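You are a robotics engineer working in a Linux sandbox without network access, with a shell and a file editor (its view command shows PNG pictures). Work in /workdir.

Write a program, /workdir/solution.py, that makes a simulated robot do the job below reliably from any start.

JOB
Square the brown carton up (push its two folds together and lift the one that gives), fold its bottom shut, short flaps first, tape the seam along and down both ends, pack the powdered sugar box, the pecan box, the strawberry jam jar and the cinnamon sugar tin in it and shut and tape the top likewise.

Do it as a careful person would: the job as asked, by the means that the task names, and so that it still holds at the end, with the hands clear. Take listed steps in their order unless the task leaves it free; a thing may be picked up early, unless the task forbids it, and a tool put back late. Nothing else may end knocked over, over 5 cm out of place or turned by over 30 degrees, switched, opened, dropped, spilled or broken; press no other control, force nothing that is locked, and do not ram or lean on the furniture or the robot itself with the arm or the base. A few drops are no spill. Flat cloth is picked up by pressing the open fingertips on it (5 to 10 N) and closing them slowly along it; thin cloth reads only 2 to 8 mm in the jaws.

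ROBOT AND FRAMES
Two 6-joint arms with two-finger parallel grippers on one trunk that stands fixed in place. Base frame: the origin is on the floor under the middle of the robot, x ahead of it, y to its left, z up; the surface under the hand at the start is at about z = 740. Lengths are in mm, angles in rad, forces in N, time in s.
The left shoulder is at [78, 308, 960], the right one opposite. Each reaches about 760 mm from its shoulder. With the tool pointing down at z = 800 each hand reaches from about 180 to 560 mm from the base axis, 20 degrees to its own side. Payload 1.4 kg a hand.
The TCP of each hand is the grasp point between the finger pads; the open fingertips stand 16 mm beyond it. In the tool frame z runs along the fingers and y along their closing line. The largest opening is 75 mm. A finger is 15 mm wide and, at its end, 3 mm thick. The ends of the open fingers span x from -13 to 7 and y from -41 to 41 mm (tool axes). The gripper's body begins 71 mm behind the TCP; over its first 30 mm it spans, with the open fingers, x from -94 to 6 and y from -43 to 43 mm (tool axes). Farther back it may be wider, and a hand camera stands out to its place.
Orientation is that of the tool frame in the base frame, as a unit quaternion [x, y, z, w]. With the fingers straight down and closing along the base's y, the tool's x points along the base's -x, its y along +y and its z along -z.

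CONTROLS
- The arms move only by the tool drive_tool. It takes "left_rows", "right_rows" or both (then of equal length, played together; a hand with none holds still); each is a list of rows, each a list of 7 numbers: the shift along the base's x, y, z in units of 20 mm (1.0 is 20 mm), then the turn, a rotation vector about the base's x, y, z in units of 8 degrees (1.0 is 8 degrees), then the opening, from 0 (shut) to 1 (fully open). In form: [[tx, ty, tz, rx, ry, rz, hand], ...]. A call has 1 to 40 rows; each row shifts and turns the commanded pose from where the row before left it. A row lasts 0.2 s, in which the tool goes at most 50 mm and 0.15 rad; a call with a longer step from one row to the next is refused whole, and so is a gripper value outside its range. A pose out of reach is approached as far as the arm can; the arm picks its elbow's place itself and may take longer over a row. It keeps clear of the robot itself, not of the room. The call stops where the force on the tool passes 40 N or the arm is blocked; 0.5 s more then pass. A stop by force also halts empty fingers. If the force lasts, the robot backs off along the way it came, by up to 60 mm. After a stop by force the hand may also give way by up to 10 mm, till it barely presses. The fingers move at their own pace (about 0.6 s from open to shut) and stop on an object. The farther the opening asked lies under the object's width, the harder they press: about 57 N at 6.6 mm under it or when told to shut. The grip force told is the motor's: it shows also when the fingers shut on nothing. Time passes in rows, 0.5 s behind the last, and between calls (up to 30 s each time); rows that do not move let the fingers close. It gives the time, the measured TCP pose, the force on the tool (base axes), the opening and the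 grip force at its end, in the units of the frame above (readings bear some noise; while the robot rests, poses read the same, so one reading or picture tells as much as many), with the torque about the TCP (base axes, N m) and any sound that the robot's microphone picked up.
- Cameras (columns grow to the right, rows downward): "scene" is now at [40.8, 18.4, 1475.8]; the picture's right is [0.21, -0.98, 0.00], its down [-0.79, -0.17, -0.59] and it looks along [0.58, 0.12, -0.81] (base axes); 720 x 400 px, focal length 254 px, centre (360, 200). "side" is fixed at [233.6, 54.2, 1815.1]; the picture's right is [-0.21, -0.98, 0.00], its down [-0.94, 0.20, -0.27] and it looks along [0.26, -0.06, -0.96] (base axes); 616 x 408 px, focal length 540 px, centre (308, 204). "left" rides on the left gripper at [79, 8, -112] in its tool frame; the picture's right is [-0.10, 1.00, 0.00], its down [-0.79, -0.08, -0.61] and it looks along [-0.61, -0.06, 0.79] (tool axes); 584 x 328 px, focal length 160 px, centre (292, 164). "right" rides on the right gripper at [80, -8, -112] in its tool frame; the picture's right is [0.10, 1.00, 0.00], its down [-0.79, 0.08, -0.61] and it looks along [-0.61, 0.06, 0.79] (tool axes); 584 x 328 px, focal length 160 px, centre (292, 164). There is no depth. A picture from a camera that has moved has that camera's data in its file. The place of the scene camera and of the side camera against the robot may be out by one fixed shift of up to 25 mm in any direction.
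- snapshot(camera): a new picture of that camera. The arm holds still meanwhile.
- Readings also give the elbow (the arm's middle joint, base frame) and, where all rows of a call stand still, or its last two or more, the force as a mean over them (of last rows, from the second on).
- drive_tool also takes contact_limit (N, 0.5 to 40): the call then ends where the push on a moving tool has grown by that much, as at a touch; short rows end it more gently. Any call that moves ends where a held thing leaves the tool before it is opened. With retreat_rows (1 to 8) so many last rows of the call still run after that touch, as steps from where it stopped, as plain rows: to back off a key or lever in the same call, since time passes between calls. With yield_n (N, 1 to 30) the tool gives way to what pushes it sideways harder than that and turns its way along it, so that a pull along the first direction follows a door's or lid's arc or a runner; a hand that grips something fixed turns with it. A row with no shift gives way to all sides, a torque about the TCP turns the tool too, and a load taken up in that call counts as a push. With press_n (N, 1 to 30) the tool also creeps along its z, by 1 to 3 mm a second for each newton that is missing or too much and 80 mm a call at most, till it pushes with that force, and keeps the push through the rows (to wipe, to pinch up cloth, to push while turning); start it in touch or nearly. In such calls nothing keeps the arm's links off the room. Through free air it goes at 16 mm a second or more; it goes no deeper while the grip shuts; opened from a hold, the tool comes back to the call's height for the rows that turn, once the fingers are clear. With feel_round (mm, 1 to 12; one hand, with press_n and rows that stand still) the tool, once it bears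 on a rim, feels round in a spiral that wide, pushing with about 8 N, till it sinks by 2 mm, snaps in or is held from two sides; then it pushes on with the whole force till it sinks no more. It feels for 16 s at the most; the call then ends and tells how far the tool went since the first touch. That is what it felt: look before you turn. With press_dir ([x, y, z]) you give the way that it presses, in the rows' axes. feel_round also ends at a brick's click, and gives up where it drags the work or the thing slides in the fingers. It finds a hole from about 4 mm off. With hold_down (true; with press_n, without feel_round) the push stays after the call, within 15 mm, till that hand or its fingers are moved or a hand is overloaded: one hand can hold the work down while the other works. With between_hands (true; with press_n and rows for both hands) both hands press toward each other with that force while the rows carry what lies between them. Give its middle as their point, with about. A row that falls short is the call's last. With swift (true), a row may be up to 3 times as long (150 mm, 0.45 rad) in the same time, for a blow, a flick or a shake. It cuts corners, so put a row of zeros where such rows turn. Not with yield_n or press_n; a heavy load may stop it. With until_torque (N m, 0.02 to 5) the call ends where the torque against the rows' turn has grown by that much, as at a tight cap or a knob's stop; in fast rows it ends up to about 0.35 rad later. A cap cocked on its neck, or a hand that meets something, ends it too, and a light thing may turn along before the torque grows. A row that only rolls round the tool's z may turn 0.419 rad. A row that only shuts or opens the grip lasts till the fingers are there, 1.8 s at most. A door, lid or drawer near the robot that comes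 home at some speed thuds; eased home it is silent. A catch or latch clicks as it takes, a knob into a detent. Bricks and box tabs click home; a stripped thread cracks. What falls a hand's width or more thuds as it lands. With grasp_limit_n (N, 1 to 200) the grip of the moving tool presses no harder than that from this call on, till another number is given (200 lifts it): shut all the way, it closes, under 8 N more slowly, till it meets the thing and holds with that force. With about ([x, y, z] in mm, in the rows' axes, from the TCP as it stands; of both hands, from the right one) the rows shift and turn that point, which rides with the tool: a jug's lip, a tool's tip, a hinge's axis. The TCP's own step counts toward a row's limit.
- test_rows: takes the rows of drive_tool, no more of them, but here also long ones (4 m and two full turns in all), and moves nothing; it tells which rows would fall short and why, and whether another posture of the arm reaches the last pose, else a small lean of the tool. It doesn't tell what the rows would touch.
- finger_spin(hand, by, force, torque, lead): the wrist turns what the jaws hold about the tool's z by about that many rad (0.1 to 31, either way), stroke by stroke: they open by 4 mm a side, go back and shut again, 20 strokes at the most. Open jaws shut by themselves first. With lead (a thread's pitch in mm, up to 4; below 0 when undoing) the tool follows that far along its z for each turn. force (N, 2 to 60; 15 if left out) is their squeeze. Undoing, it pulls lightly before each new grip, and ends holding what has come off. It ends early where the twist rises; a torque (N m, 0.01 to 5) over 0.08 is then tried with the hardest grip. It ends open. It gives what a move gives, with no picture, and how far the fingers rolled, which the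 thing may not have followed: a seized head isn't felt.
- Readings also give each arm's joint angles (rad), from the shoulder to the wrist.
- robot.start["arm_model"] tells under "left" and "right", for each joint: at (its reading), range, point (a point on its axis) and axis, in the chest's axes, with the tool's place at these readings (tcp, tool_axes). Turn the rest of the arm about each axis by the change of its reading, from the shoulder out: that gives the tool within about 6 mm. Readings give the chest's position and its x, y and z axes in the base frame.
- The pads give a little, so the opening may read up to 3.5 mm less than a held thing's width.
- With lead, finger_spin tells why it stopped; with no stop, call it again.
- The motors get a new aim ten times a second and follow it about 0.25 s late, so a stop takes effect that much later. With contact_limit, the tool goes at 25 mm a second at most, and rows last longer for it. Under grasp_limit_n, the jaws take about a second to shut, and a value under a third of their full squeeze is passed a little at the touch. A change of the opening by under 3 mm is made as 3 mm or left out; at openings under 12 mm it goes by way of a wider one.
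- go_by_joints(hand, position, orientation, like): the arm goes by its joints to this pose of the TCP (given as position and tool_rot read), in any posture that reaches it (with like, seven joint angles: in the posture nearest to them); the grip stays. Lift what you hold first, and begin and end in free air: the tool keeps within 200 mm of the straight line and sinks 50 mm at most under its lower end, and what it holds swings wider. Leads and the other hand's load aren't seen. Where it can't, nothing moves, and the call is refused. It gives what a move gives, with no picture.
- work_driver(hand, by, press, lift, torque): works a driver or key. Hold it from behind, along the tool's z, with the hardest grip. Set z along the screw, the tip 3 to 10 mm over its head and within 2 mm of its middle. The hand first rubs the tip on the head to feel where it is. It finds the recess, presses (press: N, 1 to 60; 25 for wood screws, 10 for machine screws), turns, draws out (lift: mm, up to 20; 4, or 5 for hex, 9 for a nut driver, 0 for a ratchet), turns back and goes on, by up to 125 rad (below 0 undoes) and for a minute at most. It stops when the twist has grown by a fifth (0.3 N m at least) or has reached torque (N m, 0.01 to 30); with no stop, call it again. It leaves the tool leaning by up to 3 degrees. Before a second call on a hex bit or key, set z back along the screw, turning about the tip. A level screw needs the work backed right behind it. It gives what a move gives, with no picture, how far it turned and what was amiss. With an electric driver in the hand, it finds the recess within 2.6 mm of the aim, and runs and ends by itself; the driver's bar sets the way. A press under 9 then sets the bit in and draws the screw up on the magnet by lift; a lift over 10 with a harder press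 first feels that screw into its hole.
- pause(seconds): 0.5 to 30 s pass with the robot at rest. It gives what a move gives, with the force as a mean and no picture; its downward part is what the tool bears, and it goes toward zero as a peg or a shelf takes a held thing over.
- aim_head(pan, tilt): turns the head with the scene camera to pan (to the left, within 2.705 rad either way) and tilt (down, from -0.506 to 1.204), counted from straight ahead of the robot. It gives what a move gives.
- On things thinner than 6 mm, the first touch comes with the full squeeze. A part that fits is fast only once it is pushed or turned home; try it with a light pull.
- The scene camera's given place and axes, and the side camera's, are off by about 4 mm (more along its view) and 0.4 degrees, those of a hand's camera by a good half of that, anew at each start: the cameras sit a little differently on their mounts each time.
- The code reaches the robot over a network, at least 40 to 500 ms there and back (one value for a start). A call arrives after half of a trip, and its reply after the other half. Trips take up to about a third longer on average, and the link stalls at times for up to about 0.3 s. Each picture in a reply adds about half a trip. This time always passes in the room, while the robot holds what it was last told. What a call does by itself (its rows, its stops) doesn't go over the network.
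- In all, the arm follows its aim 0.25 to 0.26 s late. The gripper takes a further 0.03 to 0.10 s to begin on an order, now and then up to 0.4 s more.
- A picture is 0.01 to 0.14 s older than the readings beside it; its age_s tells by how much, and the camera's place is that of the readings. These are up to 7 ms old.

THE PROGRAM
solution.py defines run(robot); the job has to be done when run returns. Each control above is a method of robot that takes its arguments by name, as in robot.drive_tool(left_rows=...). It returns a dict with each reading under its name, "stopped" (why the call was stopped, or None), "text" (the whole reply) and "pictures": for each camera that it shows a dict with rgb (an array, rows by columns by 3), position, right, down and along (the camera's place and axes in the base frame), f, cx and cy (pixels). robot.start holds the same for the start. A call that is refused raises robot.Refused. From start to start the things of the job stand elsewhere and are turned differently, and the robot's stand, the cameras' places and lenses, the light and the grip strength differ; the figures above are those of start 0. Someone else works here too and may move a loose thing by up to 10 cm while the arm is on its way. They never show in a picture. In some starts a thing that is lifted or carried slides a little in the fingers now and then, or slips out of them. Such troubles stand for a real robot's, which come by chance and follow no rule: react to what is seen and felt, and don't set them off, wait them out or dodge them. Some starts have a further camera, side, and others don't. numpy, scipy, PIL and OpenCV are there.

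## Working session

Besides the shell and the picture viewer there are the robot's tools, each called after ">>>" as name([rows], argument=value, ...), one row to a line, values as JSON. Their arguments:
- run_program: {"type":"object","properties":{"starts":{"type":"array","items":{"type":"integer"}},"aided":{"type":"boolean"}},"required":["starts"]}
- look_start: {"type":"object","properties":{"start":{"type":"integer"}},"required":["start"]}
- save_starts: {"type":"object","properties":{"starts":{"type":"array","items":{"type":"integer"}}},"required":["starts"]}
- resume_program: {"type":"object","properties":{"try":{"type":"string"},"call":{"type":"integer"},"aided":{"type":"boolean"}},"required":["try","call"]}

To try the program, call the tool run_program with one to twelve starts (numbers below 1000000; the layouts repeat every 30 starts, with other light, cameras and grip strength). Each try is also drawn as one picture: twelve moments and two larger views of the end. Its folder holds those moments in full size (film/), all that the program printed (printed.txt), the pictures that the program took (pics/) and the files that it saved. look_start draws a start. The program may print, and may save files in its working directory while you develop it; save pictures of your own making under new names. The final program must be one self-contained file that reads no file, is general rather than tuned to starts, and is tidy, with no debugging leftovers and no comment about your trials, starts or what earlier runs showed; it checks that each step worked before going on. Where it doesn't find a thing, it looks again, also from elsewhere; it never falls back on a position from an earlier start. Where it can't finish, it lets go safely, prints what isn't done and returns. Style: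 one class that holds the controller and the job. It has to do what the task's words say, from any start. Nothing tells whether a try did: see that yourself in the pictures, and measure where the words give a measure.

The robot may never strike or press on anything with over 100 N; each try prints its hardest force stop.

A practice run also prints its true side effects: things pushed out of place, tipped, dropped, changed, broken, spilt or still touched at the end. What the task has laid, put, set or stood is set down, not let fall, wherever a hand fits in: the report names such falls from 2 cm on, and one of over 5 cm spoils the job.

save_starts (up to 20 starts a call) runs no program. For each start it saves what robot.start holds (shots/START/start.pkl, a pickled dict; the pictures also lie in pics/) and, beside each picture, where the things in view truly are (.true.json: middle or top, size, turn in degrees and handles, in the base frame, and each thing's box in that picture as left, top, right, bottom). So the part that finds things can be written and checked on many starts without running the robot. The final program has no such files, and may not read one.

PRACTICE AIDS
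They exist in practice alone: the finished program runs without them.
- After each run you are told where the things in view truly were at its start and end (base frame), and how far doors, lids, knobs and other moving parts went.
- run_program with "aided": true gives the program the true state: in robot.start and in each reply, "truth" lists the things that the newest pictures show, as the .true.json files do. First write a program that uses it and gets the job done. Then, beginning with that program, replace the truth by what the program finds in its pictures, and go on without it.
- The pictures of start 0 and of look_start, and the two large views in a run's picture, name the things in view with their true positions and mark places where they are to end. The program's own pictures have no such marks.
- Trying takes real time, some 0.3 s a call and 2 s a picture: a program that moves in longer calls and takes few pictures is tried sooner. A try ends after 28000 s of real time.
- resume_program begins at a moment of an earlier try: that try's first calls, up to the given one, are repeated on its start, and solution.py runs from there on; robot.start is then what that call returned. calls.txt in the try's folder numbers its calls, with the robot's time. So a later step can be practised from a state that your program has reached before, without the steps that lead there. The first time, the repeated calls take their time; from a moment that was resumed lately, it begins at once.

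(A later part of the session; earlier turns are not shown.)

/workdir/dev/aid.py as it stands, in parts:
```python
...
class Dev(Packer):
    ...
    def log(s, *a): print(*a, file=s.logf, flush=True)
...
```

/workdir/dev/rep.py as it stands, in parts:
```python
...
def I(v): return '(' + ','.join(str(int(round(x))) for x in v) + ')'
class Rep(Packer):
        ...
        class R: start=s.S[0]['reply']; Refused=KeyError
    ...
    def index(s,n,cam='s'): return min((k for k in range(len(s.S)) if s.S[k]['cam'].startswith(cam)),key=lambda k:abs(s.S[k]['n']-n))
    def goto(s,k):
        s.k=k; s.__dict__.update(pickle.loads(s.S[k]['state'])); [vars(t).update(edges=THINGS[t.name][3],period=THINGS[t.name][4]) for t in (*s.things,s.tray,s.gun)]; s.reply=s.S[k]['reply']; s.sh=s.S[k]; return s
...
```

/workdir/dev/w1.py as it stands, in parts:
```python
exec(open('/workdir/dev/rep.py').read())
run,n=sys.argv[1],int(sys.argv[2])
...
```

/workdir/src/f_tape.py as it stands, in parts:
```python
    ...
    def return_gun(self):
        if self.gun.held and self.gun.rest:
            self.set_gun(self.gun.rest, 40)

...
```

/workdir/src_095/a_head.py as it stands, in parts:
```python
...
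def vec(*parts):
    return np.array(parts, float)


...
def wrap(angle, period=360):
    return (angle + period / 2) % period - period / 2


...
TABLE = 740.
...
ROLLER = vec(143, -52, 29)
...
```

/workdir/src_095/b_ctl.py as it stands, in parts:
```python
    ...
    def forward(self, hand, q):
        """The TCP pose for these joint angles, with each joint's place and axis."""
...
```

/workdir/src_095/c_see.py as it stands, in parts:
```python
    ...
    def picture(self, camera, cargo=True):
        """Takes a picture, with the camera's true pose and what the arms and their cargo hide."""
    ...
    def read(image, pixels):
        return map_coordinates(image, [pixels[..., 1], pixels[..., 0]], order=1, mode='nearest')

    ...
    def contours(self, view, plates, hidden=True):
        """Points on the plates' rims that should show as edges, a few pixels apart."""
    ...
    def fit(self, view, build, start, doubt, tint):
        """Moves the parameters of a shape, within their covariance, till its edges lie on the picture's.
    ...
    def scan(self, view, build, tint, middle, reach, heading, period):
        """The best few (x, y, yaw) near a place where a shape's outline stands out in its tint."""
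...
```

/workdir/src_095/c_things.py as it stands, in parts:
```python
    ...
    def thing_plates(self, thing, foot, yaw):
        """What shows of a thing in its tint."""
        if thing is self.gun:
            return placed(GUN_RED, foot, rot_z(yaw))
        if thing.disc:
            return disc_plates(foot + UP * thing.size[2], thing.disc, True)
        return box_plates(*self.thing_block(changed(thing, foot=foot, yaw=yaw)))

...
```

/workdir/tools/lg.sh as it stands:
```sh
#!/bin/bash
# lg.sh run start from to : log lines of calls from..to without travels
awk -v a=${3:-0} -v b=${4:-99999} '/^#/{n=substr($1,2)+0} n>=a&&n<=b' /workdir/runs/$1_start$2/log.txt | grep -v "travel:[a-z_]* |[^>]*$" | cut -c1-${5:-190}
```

```bash
cd /workdir; tools/lg.sh 095 37 438 452 170; echo; tools/lg.sh 095 43 514 604 170 | grep -v "choose_\|find "
```

```text
#441 pick:5 r(-232,51,76) e(0,-3,-5) F(1,0,-1) w70 pecan(-230,55,16) h0,32 | c 453,-231,58 yaw -62 th 92 
  #444 look_at pecan r87/32 d(2,2,5) (1,3,0)
#445 pick:5 r(-234,57,42) e(-1,-1,-1) F(0,0,1) w70 pecan(-230,55,16) h0,32 | c 453,-231,58 yaw -62 th 92 
  #446 look_at pecan r85/38 d(0,0,1) (0,3,-1)
#447 pick:10 r(-234,56,20) e(-1,-1,-1) F(0,0,1) w70 pecan(-230,55,16) h0,32 | c 453,-231,58 yaw -62 th 92 
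#448 pick:12 r(-233,56,18) e(0,-1,-3) F(0,-1,2) w47 pecan(-231,56,16) h0,32 | c 453,-231,58 yaw -62 th 92 
#449 pick:17 l(-662,177,251) e(1,-1,1) F(0,0,0) w70 r(-233,61,74) e(0,4,-7) F(0,-2,2) w16 pecan(-234,60,16) h0,32 | c 453,-231,58 yaw -62 th 92   >>stopped in row 5 (righ
#450 pick:17 l(-662,178,250) e(1,-1,0) F(0,0,0) w70 r(-233,62,88) e(0,5,7) F(0,0,-1) w0 pecan(-234,60,16) h0,32 | c 453,-231,58 yaw -62 th 92 
!! TROUBLE the right hand has lost what it held
#451 let_go:withdraw r(-254,48,199) e(-1,2,5) F(0,0,0) w0 pecan(-234,60,16) h0,32 | c 453,-231,58 yaw -62 th 92 
== find the carton again 1 (call 452)
  #453 look s65 err(2,-1,-1,-1) n=1/1 f=2/0
  #453 find s tape  False 
  #454 find r tape  False 
== pack the things 4 (call 454)
   chosen pecan box (402,2,740) right None of 3

#514 stow:14 r(46,-2,215) e(-1,-1,0) F(0,0,0) w59 pecan(36,28,23) h7,33 | c 439,-229,58 yaw -62 th 93 
== pack the things 4 (call 514)
   chosen strawberry jam jar (423,170,744) left (380,-18,740) of 2
#518 pick:5 l(-360,171,94) e(1,-7,-3) F(0,1,3) w70 jar(-363,176,26) h4,44 | c 439,-229,58 yaw -62 th 93 
  #521 look_at straw l66/59 d(6,3,5) (-1,3,0)
#522 pick:5 l(-366,178,58) e(0,1,-1) F(0,0,1) w70 jar(-363,176,26) h4,44 | c 439,-229,58 yaw -62 th 93 
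  #523 look_at straw l62/55 d(0,0,1) (0,2,0)
#524 pick:10 l(-365,179,37) e(0,1,-1) F(0,0,-1) w70 jar(-363,176,26) h4,44 | c 439,-229,58 yaw -62 th 93 
#525 pick:12 l(-366,178,34) e(0,1,-3) F(0,0,1) w48 jar(-364,177,26) h4,44 | c 439,-229,58 yaw -62 th 93 
#526 pick:17 l(-367,177,98) e(-1,0,1) F(0,0,0) w48 jar(-364,177,87) h65,44 | c 439,-229,58 yaw -62 th 93 
#528 relay:4 l(-216,46,46) e(2,-3,-1) F(0,1,0) w48 jar(-214,44,39) h17,44 | c 439,-229,58 yaw -62 th 93 
#531 relay:6 l(-218,49,28) e(0,0,-2) F(0,0,-1) w48 jar(-215,46,22) h0,44 | c 439,-229,58 yaw -62 th 93 
#532 relay:9 l(-218,50,29) e(0,1,-1) F(0,0,1) w72 jar(-215,46,22) h0,44 | c 439,-229,58 yaw -62 th 93 
#533 relay:10 l(-219,50,93) e(-1,1,0) F(0,0,0) w72 jar(-215,46,22) h0,44 | c 439,-229,58 yaw -62 th 93 
== pack the things 5 (call 534)
   chosen strawberry jam jar (382,-21,740) right None of 2
#537 pick:5 r(-213,47,90) e(-2,-2,-3) F(1,0,-1) w72 jar(-215,46,22) h0,44 | c 439,-229,58 yaw -62 th 93 
  #540 look_at straw r71/50 d(2,1,4) (8,-3,0)
#541 pick:5 r(-206,48,56) e(0,-2,1) F(0,0,-1) w72 jar(-215,46,22) h0,44 | c 439,-229,58 yaw -62 th 93 
  #543 look_at straw r60/50 d(2,2,-1) (7,-3,0)
#544 pick:10 r(-208,50,34) e(-1,2,1) F(0,0,-1) w72 jar(-215,46,22) h0,44 | c 439,-229,58 yaw -62 th 93 
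#548 pick:12 r(-206,46,30) e(1,-2,-3) F(0,0,1) w48 jar(-215,46,22) h0,44 | c 439,-229,58 yaw -62 th 93 
#549 pick:17 l(-643,227,249) e(-1,-2,-1) F(0,-1,1) w72 r(-206,51,101) e(0,3,8) F(0,0,-3) w26 jar(-204,61,22) h0,44 | c 439,-229,58 yaw -62 th 93   >>stopped in row 7 (rig
#550 pick:17 l(-643,227,249) e(-1,-2,-1) F(0,-1,1) w72 r(-206,51,102) e(1,3,9) F(0,0,-3) w0 jar(-204,61,22) h0,44 | c 439,-229,58 yaw -62 th 93 
!! TROUBLE the right hand has lost what it held
#551 let_go:withdraw r(-245,124,162) e(-31,93,-31) F(0,0,3) w0 jar(-204,61,22) h0,44 | c 439,-229,58 yaw -62 th 93 
  #553 look s62 err(5,4,1,-1) n=0/1 f=2/0
== pack the things 6 (call 553)
   chosen strawberry jam jar (401,-24,740) right None of 2
#556 pick:5 r(-202,61,87) e(-2,-1,-6) F(1,0,-1) w72 jar(-204,58,22) h0,44 | c 439,-229,58 yaw -62 th 93 
  #560 look_at straw r71/50 d(0,1,6) (7,-5,0)
#561 pick:5 r(-195,62,54) e(-1,1,-1) F(0,0,-1) w72 jar(-204,58,22) h0,44 | c 439,-229,58 yaw -62 th 93 
  #562 look_at straw r68/51 d(0,0,0) (7,-4,0)
#563 pick:10 r(-196,65,31) e(-2,2,-2) F(0,0,0) w72 jar(-204,58,22) h0,44 | c 439,-229,58 yaw -62 th 93 
#567 pick:12 r(-196,66,33) e(-2,4,0) F(0,0,0) w48 jar(-204,60,22) h0,44 | c 439,-229,58 yaw -62 th 93 
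#568 pick:17 r(-193,62,91) e(1,0,-2) F(0,0,0) w48 jar(-203,57,80) h58,45 | c 439,-229,58 yaw -62 th 93 
#571 stow:3 r(-40,-1,186) e(0,-1,-4) F(0,0,1) w48 jar(-39,-2,181) h154,53 | c 439,-229,58 yaw -62 th 93 
  #576 look s63 r62 r(-44,1,188)d(-3,2,-1) err(5,4,0,0) 
#578 stow:6 r(-41,-23,83) e(-1,2,-2) F(0,-1,1) w48 jar(-38,-27,79) h55,48 | c 439,-229,58 yaw -62 th 93 
#579 stow:7 r(-40,-23,58) e(0,2,-2) F(0,0,1) w48 jar(-38,-27,53) h29,48 | c 439,-229,58 yaw -62 th 93 
#580 stow:8 r(-37,-22,43) e(3,3,-5) F(0,-1,1) w48 jar(-33,-26,39) h15,48 | c 439,-228,58 yaw -62 th 93 
#581 stow:13 r(-37,-20,43) e(3,3,-5) F(0,-1,1) w61 jar(-26,-27,29) h3,51 | c 436,-231,58 yaw -62 th 93 bT=-6
#582 stow:14 r(-42,0,213) e(-2,0,-2) F(1,-1,2) w61 jar(-26,-27,29) h3,51 | c 435,-231,58 yaw -62 th 93 
== pack the things 7 (call 582)
   chosen cinnamon sugar tin (326,170,744) left (380,-18,740) of 1
#586 pick:5 l(-409,85,91) e(0,-3,-2) F(0,1,2) w75 tin(-409,85,24) h4,40 | c 435,-231,58 yaw -62 th 93 
  #590 look_at cinna l57/56 d(5,1,6) (-2,4,0)
#591 pick:5 l(-413,86,55) e(1,1,0) F(0,0,0) w75 tin(-409,85,24) h4,40 | c 435,-231,58 yaw -62 th 93 
  #592 look_at cinna l60/49 d(-1,1,3) (1,2,0)
#593 pick:10 l(-410,88,33) e(1,1,0) F(0,0,1) w75 tin(-409,85,24) h4,40 | c 435,-231,58 yaw -62 th 93 
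#594 pick:12 l(-411,86,31) e(0,-1,-2) F(0,0,2) w54 tin(-410,86,24) h4,40 | c 435,-231,58 yaw -62 th 93 
#595 pick:17 l(-411,86,95) e(0,0,2) F(0,0,-1) w54 tin(-410,86,86) h66,40 | c 435,-231,58 yaw -62 th 93 
#597 relay:4 l(-217,42,45) e(1,-3,2) F(0,1,1) w54 tin(-216,40,39) h16,45 | c 435,-231,58 yaw -62 th 93 
#601 relay:6 l(-218,46,28) e(0,1,2) F(0,0,-1) w54 tin(-216,41,22) h-1,45 | c 435,-231,58 yaw -62 th 93 
#602 relay:9 l(-220,46,23) e(-2,1,-3) F(0,0,2) w75 tin(-216,41,20) h0,40 | c 435,-231,58 yaw -62 th 93 
#603 relay:10 l(-220,47,90) e(-2,2,1) F(0,0,1) w75 tin(-216,41,20) h0,40 | c 435,-231,58 yaw -62 th 93 
== pack the things 8 (call 604)
   chosen cinnamon sugar tin (380,-22,740) right None of 1
```

```bash
cd /workdir; cat > dev/w3.py <<'E'
exec(open('/workdir/dev/rep.py').read())
P=Rep('095_37'); P.goto(P.index(342)); g=P.gun
def play(plan,rest,sq):
    for k,(q,grip,f,at) in enumerate(plan['right']):
        p,r=P.forward('right',q)[:2]; G=r@g.hold.rot.T; o=p-G@g.hold.point
        if k%2==0: print(k+1,I(q),'tcp',I(p),'roller',I(o+G@ROLLER),'tail',I(o+G@vec(-153,-17,29)),'up in gun',(G[2]*100).round())
    raise SystemExit
P.play=play; print(g.rest,P.edge)
P.return_gun()
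E
python3 dev/w3.py; tools/lg.sh 092 33 278 290 220; python3 - <<'E'
import pickle,glob
for f in sorted(glob.glob('/workdir/runs/09[2-5]_start*/log.txt')):
    L=open(f).read().split('\n'); n=sum('take_gun:19' in l or 'take_gun:1' in l and 'R(' in l for l in L); m=sum('pick:17' in l for l in L); print(f[14:25],n,m,end='; ')
E
```

```text
(array([ 519., -595.,  740.]), 23.339538118025175) 328.0
1 (-25,21,57,52,52,-20) tcp (529,-384,1167) roller (493,-331,980) tail (539,-401,1266) up in gun [-99. -17.   2.]
3 (-27,22,57,53,49,-11) tcp (525,-397,1157) roller (476,-318,983) tail (544,-426,1252) up in gun [-95. -32.   8.]
5 (-28,23,57,54,47,-2) tcp (521,-410,1149) roller (465,-304,991) tail (545,-453,1237) up in gun [-88. -45.  14.]
7 (-30,23,57,55,45,7) tcp (518,-423,1141) roller (462,-292,1003) tail (544,-478,1220) up in gun [-80. -56.  21.]
9 (-32,24,57,56,43,16) tcp (515,-436,1133) roller (466,-283,1017) tail (540,-504,1203) up in gun [-70. -65.  29.]
11 (-33,25,57,57,41,25) tcp (512,-449,1126) roller (476,-278,1033) tail (532,-528,1185) up in gun [-60. -71.  37.]
13 (-35,26,57,58,39,34) tcp (509,-463,1120) roller (493,-279,1050) tail (522,-551,1168) up in gun [-49. -75.  46.]
15 (-37,27,57,59,37,43) tcp (507,-478,1113) roller (514,-286,1065) tail (509,-572,1150) up in gun [-38. -76.  54.]
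17 (-38,29,58,59,35,52) tcp (509,-496,1089) roller (541,-303,1064) tail (500,-594,1114) up in gun [-26. -73.  64.]
19 (-40,32,58,60,33,60) tcp (509,-515,1064) roller (568,-326,1058) tail (488,-612,1079) up in gun [-15. -67.  73.]
21 (-41,35,59,60,31,68) tcp (508,-534,1039) roller (596,-356,1047) tail (473,-628,1045) up in gun [ -6. -58.  81.]
23 (-43,38,59,61,29,77) tcp (505,-553,1012) roller (620,-393,1030) tail (455,-641,1012) up in gun [  0. -48.  88.]
25 (-45,40,60,61,27,85) tcp (499,-571,985) roller (641,-434,1006) tail (436,-650,981) up in gun [  4. -36.  93.]
27 (-46,43,60,62,25,94) tcp (491,-590,956) roller (655,-480,976) tail (416,-656,952) up in gun [  5. -24.  97.]
29 (-48,46,61,62,23,102) tcp (481,-607,927) roller (662,-527,940) tail (395,-660,924) up in gun [  4. -11.  99.]
31 (-49,49,61,63,21,111) tcp (468,-623,898) roller (660,-576,899) tail (375,-661,899) up in gun [ -0.   0. 100.]
#281 let_go:withdraw r(171,-3,56) e(-1,-1,0) F(0,-1,1) w22 R(172,1,51) | c 415,-213,126 yaw -62 th 89 
#282 let_go:withdraw l(-172,22,212) e(-2,-1,3) F(2,0,-1) w0 R(171,-2,50) | c 415,-213,126 yaw -62 th 89 
  #285 look s61 R(26,-247,-71) err(5,0,0,-1) 
== tape the bottom 2 (call 285)
#286 travel:bring_gun l(-620,239,253) e(-2,0,3) F(0,0,-1) w0 r(152,15,3) e(7,15,17) F(0,-2,-2) w0 R(422,-54,-71) | c 392,-172,126 yaw -65 th 89   >>heard: thud  >>stopped in row 17 (right hand): the held thing left the t
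!! TROUBLE stopped in row 17 (right hand): the held thing left the tool; the commanded pose is now the measured one
#287 let_go:withdraw r(158,-47,234) e(0,-1,0) F(0,0,0) w0 | c 392,-172,126 yaw -65 th 89 
  #289 look s62 err(5,0,0,-1) 
== tape the bottom 3 (call 289)
  #297 look s62 l71 r63 l(-136,-42,155)d(-2,0,-4) r(141,-3,147)d(7,-4,-2) err(4,0,0,-1) 
092_start30 2 0; 092_start33 2 0; 092_start39 0 0; 092_start46 3 0; 092_start51 3 0; 092_start56 2 0; 093_start32 11 0; 093_start38 11 0; 093_start39 1 0; 093_start44 11 0; 093_start47 10 5; 094_start34 0 0; 094_start41 1 0; 094_start54 3 0; 094_start62 3 6; 094_start69 1 0; 094_start77 3 4; 095_start34 1 0; 095_start37 3 10; 095_start43 6 10; 095_start54 7 7; 095_start69 1 0; 095_start77 6 9; 
```

```bash
cd /workdir; tools/lg.sh 095 43 604 632 170 | grep -v "choose_\|find "; grep "stow:8\|stow:13\|stow:14" runs/095_start{37,54,77}/log.txt | sed 's/runs.095_start//; s/.log.txt//; s/| c.*th//' | cut -c1-150; python3 tools/pn.py 3 2 300,100,540,300 095_43#632 095_77#690 095_54#660
```

```text
#607 pick:5 r(-214,42,83) e(-3,-2,-6) F(1,0,-2) w75 tin(-216,41,20) h0,40 | c 435,-231,58 yaw -62 th 93 
  #610 look_at cinna r71/45 d(2,-1,4) (6,-3,0)
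#611 pick:5 r(-208,44,49) e(-1,0,-2) F(1,0,-3) w75 tin(-216,41,20) h0,40 | c 435,-231,58 yaw -62 th 93 
  #615 look_at cinna r68/48 d(-1,-3,-1) (5,-3,0)
#616 pick:10 r(-210,43,28) e(-2,1,-1) F(0,0,0) w75 tin(-216,41,20) h0,40 | c 435,-231,58 yaw -62 th 93 
#618 pick:12 r(-206,41,29) e(2,-1,0) F(0,0,-1) w54 tin(-215,42,20) h0,40 | c 435,-231,58 yaw -62 th 93 
#619 pick:17 r(-206,41,88) e(2,-1,-1) F(-1,0,0) w54 tin(-214,42,78) h58,40 | c 435,-231,58 yaw -62 th 93 
#621 stow:3 r(40,1,187) e(0,1,-3) F(0,0,0) w54 tin(30,-2,183) h159,48 | c 435,-231,58 yaw -62 th 93 
  #625 look s60 r67 r(45,3,187)d(4,-1,-1) err(4,4,0,-1) 
#627 stow:6 r(39,-22,83) e(-1,3,-2) F(0,-1,-1) w54 tin(24,-25,80) h58,44 | c 435,-231,58 yaw -62 th 93 
#628 stow:7 r(45,-21,64) e(5,4,4) F(0,0,-3) w54 tin(27,-23,62) h33,57 | c 435,-231,58 yaw -62 th 93 
#629 stow:8 r(43,-23,46) e(3,2,-2) F(-1,-1,-3) w54 tin(24,-25,47) h5,83 | c 435,-231,58 yaw -62 th 93 
#630 stow:13 r(37,-21,41) e(-3,2,-7) F(0,-1,0) w66 tin(19,-27,37) h-5,84 | c 430,-232,58 yaw -60 th 93 
#631 stow:14 r(37,-2,211) e(-3,-2,-4) F(1,0,-1) w66 tin(19,-27,37) h-5,84 | c 430,-232,58 yaw -60 th 93 
== fold the short top flaps 0 (call 631)
  #636 look s60 r59 r(115,-25,206)d(-2,3,3) err(6,4,0,-1) 
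37:#416 stow:8 r(-46,34,42) e(1,-1,-1) F(-1,1,-4) w49 sugar(-53,36,37) h13,48  92 
37:#417 stow:13 r(-47,30,40) e(0,-2,-3) F(0,0,-3) w61 sugar(-53,40,26) h7,37  92 
37:#418 stow:14 r(-48,0,215) e(-1,0,0) F(1,-1,1) w61 sugar(-53,41,25) h7,37  92 
37:#480 stow:8 r(44,29,37) e(-3,-7,-6) F(-1,0,0) w47 pecan(41,35,38) h16,44  92 
37:#481 stow:13 r(44,24,35) e(-3,-8,-8) F(-1,0,1) w58 pecan(42,37,23) h7,33  92 
37:#482 stow:14 r(48,1,217) e(1,1,2) F(0,0,0) w58 pecan(42,37,23) h7,33  92 
37:#529 stow:8 r(-35,-24,45) e(5,1,-3) F(-1,0,-2) w47 jar(-29,-26,35) h11,48  92 
37:#530 stow:13 r(-34,-21,44) e(6,1,-4) F(-1,0,-2) w61 jar(-24,-30,29) h2,53  92 bT=-3
37:#531 stow:14 r(-37,1,215) e(3,1,0) F(-1,1,-3) w61 jar(-24,-30,29) h3,52  92 
37:#597 stow:8 r(39,-24,45) e(-1,1,-3) F(0,0,-1) w54 tin(28,-19,42) h18,47  92 
37:#598 stow:13 r(37,-23,42) e(-3,-1,-6) F(0,0,0) w66 tin(31,-20,27) h7,41  92 
37:#599 stow:14 r(40,1,215) e(0,1,0) F(0,0,0) w66 tin(31,-20,27) h7,41  92 
54:#529 stow:8 r(-46,42,47) e(1,6,4) F(1,-1,-2) w49 sugar(-58,38,42) h16,51  92 
54:#530 stow:13 r(-49,37,44) e(-2,4,1) F(1,-1,-2) w61 sugar(-60,42,26) h7,37 ing, up to 6 N
54:#531 stow:14 r(-51,3,213) e(-4,3,-2) F(3,-1,4) w61 sugar(-60,42,25) h7,37  92 
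54:#584 stow:8 r(48,39,43) e(1,3,0) F(1,1,-5) w47 pecan(34,37,32) h7,49  92 
54:#585 stow:13 r(43,28,33) e(-4,-5,-10) F(1,0,-3) w59 pecan(32,39,23) h7,33  92 
54:#586 stow:14 r(44,4,215) e(-3,4,0) F(3,1,-4) w59 pecan(32,39,23) h7,33  92 
54:#641 stow:8 r(-36,-11,50) e(4,14,2) F(0,-1,-1) w47 jar(-37,-16,31) h8,47 ing, up to 5 N
54:#642 stow:13 r(-35,-8,49) e(5,15,1) F(1,-1,0) w61 jar(-32,-16,29) h4,50 ing, up to 6 N
54:#643 stow:14 r(-42,4,214) e(-2,4,-1) F(2,-1,3) w61 jar(-32,-16,29) h4,50 ing, up to 5 N
54:#693 stow:8 r(38,-18,45) e(-2,7,-3) F(1,-1,-3) w54 tin(28,-25,42) h20,45  92 
54:#694 stow:13 r(38,-14,43) e(-2,8,-5) F(1,-1,-2) w66 tin(27,-26,28) h7,41  92 
54:#695 stow:14 r(38,3,215) e(-2,3,0) F(2,1,-4) w66 tin(27,-26,28) h7,41  92 
77:#458 stow:8 r(-42,37,43) e(5,1,0) F(-1,0,-2) w49 sugar(-42,39,36) h12,48  92 
77:#459 stow:13 r(-41,35,42) e(6,2,-1) F(-1,-1,0) w61 sugar(-42,44,25) h7,37  92 
77:#460 stow:14 r(-49,0,215) e(-2,0,0) F(1,0,1) w61 sugar(-42,44,25) h7,37  92 
77:#510 stow:8 r(46,36,44) e(-1,0,1) F(0,0,-3) w47 pecan(37,37,45) h23,44  92 
77:#511 stow:13 r(43,26,36) e(-4,-7,-7) F(1,0,-2) w59 pecan(37,36,23) h7,33  92 
77:#512 stow:14 r(45,0,215) e(-2,0,0) F(1,0,-1) w59 pecan(37,36,23) h7,33  92 
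77:#605 stow:8 r(-37,-24,46) e(3,1,-2) F(0,0,-1) w48 jar(-32,-24,40) h16,48  92 
77:#606 stow:13 r(-37,-21,45) e(3,2,-3) F(0,0,0) w61 jar(-26,-25,29) h2,54  92 bT=-6
77:#607 stow:14 r(-41,1,218) e(-1,1,3) F(0,0,0) w61 jar(-26,-25,29) h2,54  92 
77:#688 stow:8 r(38,-22,46) e(-2,3,-2) F(0,-1,-1) w54 tin(27,-20,45) h22,45  92 
77:#689 stow:13 r(37,-21,44) e(-3,2,-4) F(0,-1,0) w66 tin(26,-22,27) h5,44  92 
77:#690 stow:14 r(39,-1,216) e(-1,-1,1) F(1,1,-2) w66 tin(26,-22,27) h5,44  92 
```

View /workdir/runs/095_start43/film.png

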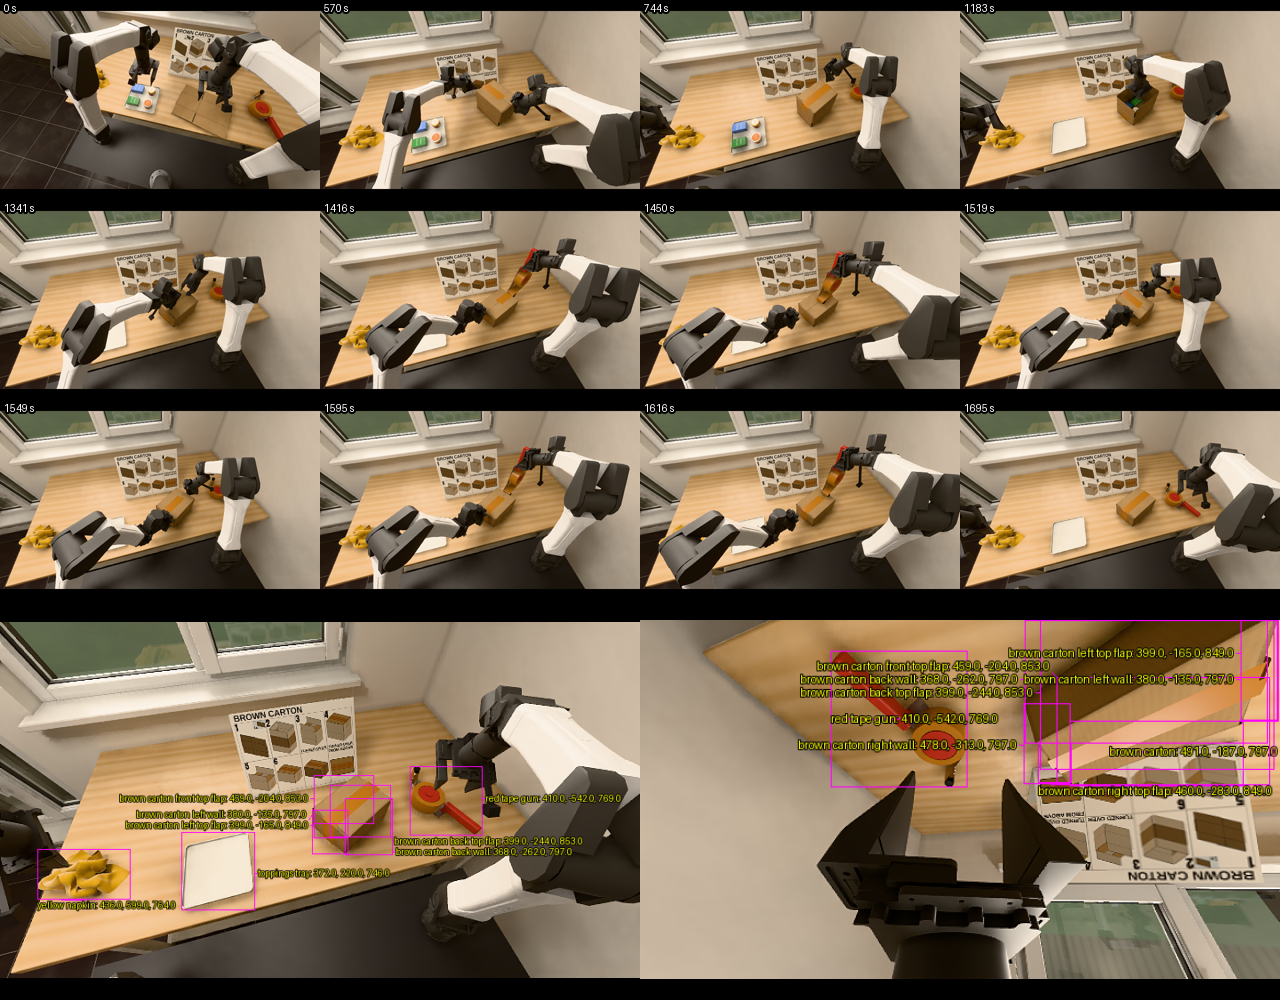

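```bash
cd /workdir; grep -B4 -A3 TROUBLE runs/095_start77/log.txt | grep -v choose_ | sed 's/| c .*//' | cut -c1-150; cat dev/v4.py
```

```text
== pack the things 4 (call 512)
   chosen strawberry jam jar (685,120,744) left (382,-18,740) of 2
#516 pick:5 l(-162,386,96) e(4,-1,-1) F(0,1,-1) w70 jar(-171,379,26) h4,44 
  #520 look_at straw l49/64 d(-1,5,4) (-1,3,0)
!! TROUBLE the strawberry jam jar is not where it was
#521 let_go:withdraw l(-221,337,178) e(-2,-1,-2) F(1,0,0) w70 jar(-171,379,26) h4,44 
== find the carton again 0 (call 522)
  #523 look s62 err(1,0,0,-1) n=1/0 f=2/1
--
== pack the things 6 (call 549)
   chosen strawberry jam jar (374,-19,740) right None of 2
#552 pick:5 r(-208,32,90) e(0,-3,-3) F(0,0,-1) w72 jar(-163,15,22) h0,44 
  #554 look_at straw r73/55 d(3,2,1) (1,2,0)
!! TROUBLE the strawberry jam jar has been moved
#555 let_go:withdraw r(-237,41,198) e(-4,7,0) F(0,0,0) w72 jar(-163,15,22) h0,44 
== find the carton again 1 (call 556)
  #557 look s62 err(1,1,0,-1) n=1/0 f=2/1
--
  #629 look s64 err(1,-1,0,-1) 
   chosen cinnamon sugar tin (643,31,744) left (382,-18,740) of 1
#632 pick:5 l(-107,309,100) e(6,-4,7) F(2,2,-3) w75 tin(-120,307,24) h4,40 
  #636 look_at cinna l48/58 d(1,7,0) (-1,0,0)
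!! TROUBLE the cinnamon sugar tin is not where it was
#637 let_go:withdraw l(-171,272,180) e(0,0,0) F(2,1,-2) w75 tin(-120,307,24) h4,40 
== find the carton again 2 (call 638)
  #639 look s64 err(1,-1,0,-1) n=1/0 f=-0/-1
exec(open('/workdir/dev/rep.py').read())
ims=[]
for run in sys.argv[1:]:
    P=Rep(run)
    for k,sh in enumerate(P.S):
        if 'look_at' in sh['who'] and 'pack' in sh['step']:
            P.goto(k); h=sh['cam']; p=P.where(h); t=min(P.things,key=lambda t:np.linalg.norm(t.foot-p)+1e3*t.done)
            if not t.disc: continue
            v=P.picture(h); im=P.draw(v,P.thing_plates(t,t.foot,t.yaw),col=(255,0,0),sc=2)[40:420,330:830].copy(); cv2.putText(im,f"{run}#{sh['n']}{h[0]}",(3,14),0,.5,(0,255,255),2); ims.append(im)
ims=ims[:12]
while len(ims)%3: ims.append(ims[-1]*0)
cv2.imwrite('view/a.png',cv2.resize(np.vstack([np.hstack(ims[k:k+3]) for k in range(0,len(ims),3)]),None,fx=.8,fy=.8,interpolation=cv2.INTER_AREA))
```

```bash
cd /workdir; cat > dev/w4.py <<'E'
exec(open('/workdir/dev/rep.py').read())
for run in sys.argv[1:]:
    P=Rep(run); c=0
    for k,sh in enumerate(P.S):
        if ('find_again' in sh['who'] or 'find_gun' in sh['who'] or 'survey' in sh['who'] or sh['step'].startswith('find the carton')) and c<6:
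            c+=1; P.goto(k); g=P.gun; T=next((x['truth']['red tape gun'] for x in P.S[k::-1] if 'red tape gun' in x['truth']),None)
            if g.held: continue
            view=P.picture(sh['cam']); middle=vec(*T['centre'][:2],TABLE)+vec(40,30,0)
            build=lambda v: P.thing_plates(g,vec(*v[:2],TABLE+sum(v[3:])),v[2]); o=''
            for place in P.scan(view,build,'red',middle,170,0,180):
                f=P.fit(view,build,vec(*place.values,0),np.diag(np.square((5,5,4,2.5))),'red'); full=len(P.contours(view,build(f.values),False).pixels)
                o+=f' | {place.score:.2f}x{f.share:.2f} n{f.points}/{full} e'+I([*(f.values[:2]-T['centre'][:2]),wrap(f.values[2]-T['yaw'])])
            print(run,sh['n'],sh['cam'][0],o)
E
python3 dev/w4.py 095_54 095_69 095_34 095_77
```

```text
095_54 52 s  | 0.63x0.14 n14/72 e(-24,2,11) | 0.52x0.00 n0/69 e(10,-20,-3) | 0.52x0.14 n48/74 e(-135,6,-93)
095_54 60 s  | 0.66x0.35 n23/75 e(-1,39,30) | 0.52x0.14 n48/73 e(-137,8,-94) | 0.51x0.35 n28/73 e(-10,44,22)
095_54 61 r  | 0.99x0.58 n53/56 e(13,-13,1) | 0.87x0.42 n56/58 e(16,-34,-6) | 0.62x0.30 n46/51 e(50,-10,1)
095_54 1043 s  | 0.68x0.27 n25/71 e(2,38,32) | 0.60x0.13 n13/77 e(-55,13,27) | 0.53x0.00 n0/66 e(-9,-9,-1)
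095_54 1051 s  | 0.67x0.16 n23/76 e(9,46,27) | 0.59x0.15 n14/76 e(-56,13,27) | 0.53x0.34 n32/75 e(-20,36,29)
095_69 103 s  | 0.59x0.31 n17/71 e(-23,39,30) | 0.58x0.17 n14/65 e(-32,18,21) | 0.54x0.00 n0/66 e(0,-10,-7)
095_69 104 r  | 1.00x0.62 n54/53 e(12,-1,0) | 0.78x0.52 n56/53 e(16,-16,-5) | 0.64x0.51 n54/53 e(26,0,1)
095_69 132 s  | 0.61x0.25 n7/63 e(-29,9,7) | 0.55x0.33 n21/66 e(-23,39,28) | 0.54x0.16 n14/78 e(-37,12,37)
095_69 140 s  | 0.66x0.14 n17/68 e(13,43,29) | 0.63x0.33 n23/69 e(-19,47,22) | 0.61x0.00 n0/63 e(-20,0,3)
095_69 148 s  | 0.67x0.13 n15/65 e(13,41,27) | 0.62x0.00 n0/63 e(-20,0,3) | 0.58x0.45 n20/63 e(-13,48,23)
095_34 107 s  | 0.60x0.24 n24/69 e(-35,26,31) | 0.49x0.07 n14/54 e(183,-37,-46) | 0.48x0.13 n24/70 e(125,24,-21)
095_34 115 s  | 0.61x0.32 n22/71 e(-35,26,31) | 0.51x0.10 n16/58 e(185,-39,-46) | 0.50x0.13 n26/65 e(125,22,-21)
095_34 123 s  | 0.58x0.32 n13/76 e(-50,8,46) | 0.50x0.13 n6/77 e(-78,-37,30) | 0.48x0.00 n0/72 e(-120,-90,67)
095_34 124 r  | 0.88x0.58 n47/52 e(-17,-53,13) | 0.66x0.57 n48/54 e(-23,-38,18) | 0.59x0.24 n61/58 e(-58,-61,15)
095_34 128 s  | 0.67x0.37 n21/73 e(-47,4,41) | 0.52x0.00 n0/66 e(-9,-100,-11) | 0.51x0.15 n38/70 e(45,80,28)
095_77 523 s  | 0.70x0.24 n27/65 e(8,24,12) | 0.66x0.56 n17/59 e(5,-8,0) | 0.58x0.34 n36/66 e(-22,41,25)
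095_77 557 s  | 0.74x0.60 n14/58 e(5,-6,-1) | 0.63x0.32 n31/63 e(-18,40,26) | 0.63x0.49 n14/64 e(-55,-26,8)
095_77 639 s  | 0.75x0.53 n18/56 e(5,-6,0) | 0.64x0.22 n34/64 e(-7,38,28) | 0.62x0.46 n17/66 e(-60,-32,8)
```

```bash
cd /workdir; cat tools/sub.py; cat tools/mk2.sh; cat src/e_flaps.py; sed -n 30,80p dev/off.py; cat dev/dry.py
```

```text
def sub(p,*pairs):
    p='/workdir/'+(p if '/' in p else 'src/'+p); s=open(p).read()
    for a,b in pairs:
        if isinstance(a,tuple):
            assert s.count(a[0])==1,(p,a,s.count(a[0])); i=s.index(a[0]); j=s.index(a[1],i+1) if a[1] else len(s); s=s[:i]+b+s[j:]
        else:
            assert s.count(a)==1,(p,a,s.count(a)); s=s.replace(a,b)
    open(p,'w').write(s)
#!/bin/bash
# mk2.sh [python statement for CFG] [extra files]
cd /workdir; cfg="$1"; shift; cat src/*.py dev/aid.py "$@" > solution.py; echo "CFG.update($cfg)" >> solution.py; python3 -m pyflakes solution.py 2>/dev/null | grep -v "imported but\|redefinition"; python3 -c "import ast;ast.parse(open('solution.py').read())"

    # ------------------------------------------------------------------ folding the flaps

    def on_short_flap(self, side, angle, grip=OPEN, out=0., push=1.):
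        """The right hand astride a short flap's crease, its inner finger bearing on the flap.

        While the flap is steep the finger's sloping back cams its edge over, so that the push is
        mostly downward and the light carton stays put.
        """
        inward = vec(-side, 0, 0)
        up_flap, off_flap = (inward * sin(angle) + UP * cos(angle),
                             UP * sin(angle) - inward * cos(angle))
        if angle < 45:
            tip = up_flap * FLAP - unit(inward + UP) * 18
        else:
            tip = up_flap * np.interp(angle, (45, 90), (FLAP - 18, 56))
        tip = vec(side * LENGTH / 2, -30, self.carton.hinge) + tip + off_flap * 3.5 + UP * out
        lean = np.interp(angle, (58, 112), (36, 0))
        rot = rot_y(-side * lean) @ tool(90, np.interp(angle, (45, 130), (14 - 7 * side, 3)), -90)
        slant = np.interp(angle, (0, 55, 90), (16, 20, 0))
        force = (inward * sin(slant) - UP * cos(slant)) * push * np.interp(
            angle, (0, 20, 45, 70, 100, 160), (3.3, 4, 6.5, 7.5, 4, 1.5))
        return way(self.at(*tip), rot_z(self.carton.yaw) @ rot, (-3, side * (grip / 2 + 1.5), 16), grip,
                   self.along(*force))

    def fold_short(self, side):
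        """Folds a short flap far into the carton, so that it springs back to level."""
        name = 'right' if side > 0 else 'left'
        self.line_up(right=self.on_short_flap(side, 0, out=35, push=0))
        self.go(6, right=self.on_short_flap(side, 0, push=0))
        for part in ((12, 25), (35, 45, 60), (75, 95)):
            self.go(5, right=[self.on_short_flap(side, angle) for angle in part])
        if side * (self.where('right') - self.aim('right').point) @ self.along(1, 0, 0) > 18:
            self.let_go(right=UP * 70)
        else:
            farthest = (160, 26) if self.carton.hinge == HINGE_INVERTED else (152, 33)
            self.go(4, right=[self.on_short_flap(side, *stop) for stop in ((120, 56), (140, 44), farthest)])
            self.go(6, right=[self.on_short_flap(side, 140, 42), self.on_short_flap(side, 117, 54, push=0)])
            self.go(10, rows=2, right=[moved(self.on_short_flap(side, angle, OPEN, out, 0), self.along(-10 * side, 0, 0))
                                       for angle, out in ((105, 4), (80, 35), (45, 55))])
            self.carton.flaps[name] = 92
        self.look('right', flaps=[name])
        if self.carton.flaps[name] > 62:
            self.folded.append(side)

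    def open_shorts(self):
        """The sides of the short flaps that are still up; first the one whose push squares the carton."""
        return sorted({-1, 1} - {*self.folded}, key=lambda side: side * (90.5 - self.carton.shear))

    def fold_next_short(self):
        self.return_gun()
        self.centre_open()
        self.fold_short(self.open_shorts()[0])

    def on_long_flap(self, side, angle, back=0., lift=0., grip=0., press=0.):
        """The left fingers round the left end of a long flap that is folded by this angle."""
        fold = rot_x(side * angle)
        point = vec(-88 - back, side * WIDTH / 2, self.carton.hinge + 4 + lift) + fold @ vec(0, 0, 50)
        rot = rot_z(self.carton.yaw) @ rot_y(back / 8 * sin(angle)) @ fold @ tool(0, 82, 180)
        return way(self.at(*point), rot, grip=grip, force=-press * UP)

    def presser(self, y, up, press=0., grip=0., x=77.):
        """The right hand's farther fingertip on the right end of the long flaps."""
        rot = self.tool(100, 16, 195) if x < 100 else self.tool(75, 38, 215)
        side = np.sign(rot[:, 1] @ self.along(0, 1, 0))
        return way(self.at(x, y, self.carton.hinge + 6 + up), rot, (-3, side * grip / 2, 16), grip, -press * UP)

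    def keeper(self, up, press=0., back=0.):
        """The left fingertips on both long flaps, astride the seam."""
        return way(self.at(-60 - back, 0, self.carton.hinge + 6 + up), self.tool(0, 49, 180), (7, 0, 16), 30,
                   -press * UP)

    def on_shorts(self, up, press=0.):
        """The right fingertips, wide open, on the free ends of both short flaps."""
        return way(self.at(0, -35, self.carton.hinge + up), self.tool(90, 14, -90), TIP, OPEN, -press * UP)

    def pinch_long(self, side, **others):
        """Takes a long flap in the left fingers."""
        name = 'far' if side > 0 else 'near'
        self.line_up(left=self.on_long_flap(side, self.carton.flaps[name], 60, grip=44), **others)
        self.go(10, left=self.on_long_flap(side, self.carton.flaps[name], grip=44))
        self.pinch_flap()

    def roll_long(self, side, *stages):
        """Rolls the pinched flap over, stage by stage, and back if it jams."""
        name = 'far' if side > 0 else 'near'
        for angle in stages:
            angles = np.linspace(self.carton.flaps[name], angle, 4)
            self.go(10, left=[self.on_long_flap(side, a, press=4.3) for a in angles])
            self.carton.flaps[name] = angle
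            if np.linalg.norm(self.where('left') - self.aim('left').point) > 15:
                self.go(8, left=[self.on_long_flap(side, a) for a in np.linspace(angle, 5, 4)])
                self.carton.flaps[name], self.folded = 5, []
                raise Trouble('a long flap has jammed on the short ones')

    def leave_long(self, side):
        self.go(rows=4, left=self.on_long_flap(side, 72, 0, 3, 16))
        self.go(10, left=self.on_long_flap(side, 72, 55, 3, 16))

    def fold_longs(self):
        """Folds both long flaps, the right hand holding each in turn, and leaves the left one on both."""
        self.pinch_long(1, right=self.on_shorts(85))
        self.go(8, right=[self.on_shorts(25), self.on_shorts(0, 3)])
        self.roll_long(1, 28, 45)
        self.go(12, right=[self.on_shorts(25), self.on_shorts(95)])
        self.roll_long(1, 74)
        self.look(loose=True)
        self.travel('right', self.presser(10, 55, x=125))
        self.go(10, right=[self.presser(20, 38), self.presser(20, 14), self.presser(20, 14, 5)])
        self.leave_long(1)
        self.go(5, right=self.presser(20, 0, 11))
        self.carton.flaps['far'] = 88
        self.pinch_long(-1)
        self.roll_long(-1, 35, 74)
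        self.go(6, right=[self.presser(26, 39, 4), *(self.presser(26, 39, 4, grip) for grip in (14, 28, 42))], rows=2)
        self.go(6, right=self.presser(21, 14, 10, 42))
        self.leave_long(-1)
        self.go(5, right=self.presser(21, 0, 16, 42))
        self.carton.flaps.update(near=88, far=88)
        self.go(12, left=[self.on_long_flap(-1, 72, 75, 40, 16), self.keeper(45, back=30), self.keeper(22)])
        self.look('left')
        self.go(5, left=self.keeper(0))
        self.go(rows=5, left=self.keeper(0, 9), right=self.presser(21, 0, 0, 42))
        self.go(12, right=[self.presser(21, 30, 0, 42), self.presser(0, 55, 0, 42, 125)])

    def shut_flaps(self):
        """Folds the long flaps, and tacks them with tape while the left hand keeps them down."""
        self.return_gun()
        self.centre_open()
        self.fold_longs()
        self.roll_seam(20)
        self.let_go(left=self.along(-60, 0, 60))
        self.look_at_flaps()
        if not self.carton.taped:
            raise Trouble('the long flaps have sprung open')
        while f.f_code.co_name in ('play','go','step'): f=f.f_back
        trav=f.f_code.co_name=='travel'
        if trav: f=f.f_back
        n=len(next(iter(plan.values()))); mg={h:99 for h in plan}; cl={h:(99,'') for h in plan}; hh=99
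        for i in sorted({*range(0,n,2),n-1}):
            for h,st in plan.items(): a=s.arm[h]; a.q,a.grip,a.force,a.at=st[i]
            for h in plan:
                a=s.arm[h]; mg[h]=min(mg[h],s.rate(h,[s.aim(h)])); o=HANDS[h=='left']
                cl[h]=min(cl[h],min((s.clearance(h,a.q,max(a.grip,50*bool(a.cargo)),[b]),f'room{j}') for j,b in enumerate(s.room(False,s.gun if 'gun' in f.f_code.co_name else f.f_locals.get('thing'))) if j),(s.clearance(h,a.q,a.grip,s.room(False)[:1],25)+5,'table'),(s.clearance(h,a.q,max(a.grip,50*bool(a.cargo)),s.carton_blocks() if trav else s.plates(),0 if trav or 'pack_thing'==f.f_code.co_name else 30),'carton'),(s.clearance(h,a.q,a.grip,s.hand_blocks(o)),'hand'))
        bad=any(mg[h]<4 or cl[h][0]<(-9 if cl[h][1]=='carton' else 2) for h in plan)
        while f.f_code.co_name in ('line_up','between','roll','park','let_go'): f=f.f_back
        if s.verbose: print(f"   {f.f_code.co_name}:{f.f_lineno-f.f_code.co_firstlineno}{'T' if trav else ''} n{n}",*[f'{h[0]} ik {mg[h]:.0f} {cl[h][1]} {cl[h][0]:.0f};' for h in plan])
        elif bad:
            for h in plan:
                for what,v,lim in (('ik',mg[h],4),(cl[h][1],cl[h][0],-9 if cl[h][1]=='carton' else 2)):
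                    k=f"{f.f_code.co_name}{'T' if trav else ''}{'^' if s.sealed else ''}.{h[0]}.{what}"
                    if v<lim: s.worst[k]=min(s.worst.get(k,99),v)
        return True
    def plates(s):
        c=s.carton
        if not c.hinge: return [block(ZERO,LEVEL,(0,0,0),(1,1,1))]
        A=rot_z(c.yaw); top=c.hinge+6+FLAP*max(0,cos(max(c.flaps['near'],c.flaps['far'])))
        return [block(c.foot,A,(-102,g*70,0),(102,g*74,top-6)) for g in (1,-1)]+[block(c.foot,A,(g*100,-70,0),(g*104,70,c.hinge+2+FLAP*(c.flaps['left']+c.flaps['right']<5)*('pack' in s.stage))) for g in (1,-1)]
"""dry run of the job's code paths on an ideal robot: catches crashes, reach and clearance"""
exec(open('/workdir/dev/off.py').read())
class Dry(Off):
    def call(s,*a,**k): return s.reply
    def joints(s,h): return s.arm[h].q if hasattr(s.arm[h],'q') else super().joints(h)
    def width(s,h):
        f=sys._getframe(1); n=f.f_code.co_name
        return 3 if n=='pinch_flap' else 22 if n=='take_gun' else f.f_locals['thing'].size[0] if n=='pick' else s.arm[h].grip
    def picture(s,*a,**k): return None
    def find(s,*a): return True
    def look_at(s,*a): return 0
    def find_things(s,*a): return [t for t in s.things if not t.done]
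    def find_gun(s,*a): pass
    def check_hold(s): return 0
    def face_work(s,*a): pass
    def look(s,*a,**k): s.views={'scene':None}; s.carton=changed(s.carton,flaps=dict(s.carton.flaps))
    def tape_shows(s,cam,xs=(),end=0): return np.array([True]*len(xs) if not end and len(xs)<5 else [s.tp>1]*6+[s.tp>0]*6 if not end else [s.tp>(end<0)])
    def roll_end(s,h): super().roll_end(h); s.tp+=1
    def push_folds(s,*a):
        s.bs=s.choose_backstop()[0]; super().push_folds(*a); s.carton.foot=s.carton.foot
    def take_step(s,name,step):
        if "stand" in name: s.note+=f'gun {s.gun.foot[:2]} stop {s.bs:.0f} tube {s.carton.foot[:2]} {s.carton.yaw:.0f} edge {s.edge} push {s.best_push()[1]} {s.best_push()[0]:.0f}'
        if 'long' in name: s.tp=0
        s.stage=name; print(name,s.attempt) if s.verbose else 0; step()
for st in map(int,sys.argv[1:]):
    P=Dry(st,len(sys.argv)==2); P.names=[]; P.note=''; t0=time.process_time()
    import io,contextlib; buf=io.StringIO()
    try:
        with contextlib.redirect_stdout(sys.stdout if P.verbose else buf): P.work()
    except Exception as e: print('EXC',repr(e)[:60],end=' ')
    print(st,'' if 'is packed' in buf.getvalue() else buf.getvalue()[:40],P.note,' '.join(f'{k}={v:.0f}' for k,v in P.worst.items() if not (k.endswith('room2') and v>-7.6) and not ('relay' in k and v>-7 and 'ik' not in k)),f'{time.process_time()-t0:.0f}s',flush=True)
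```

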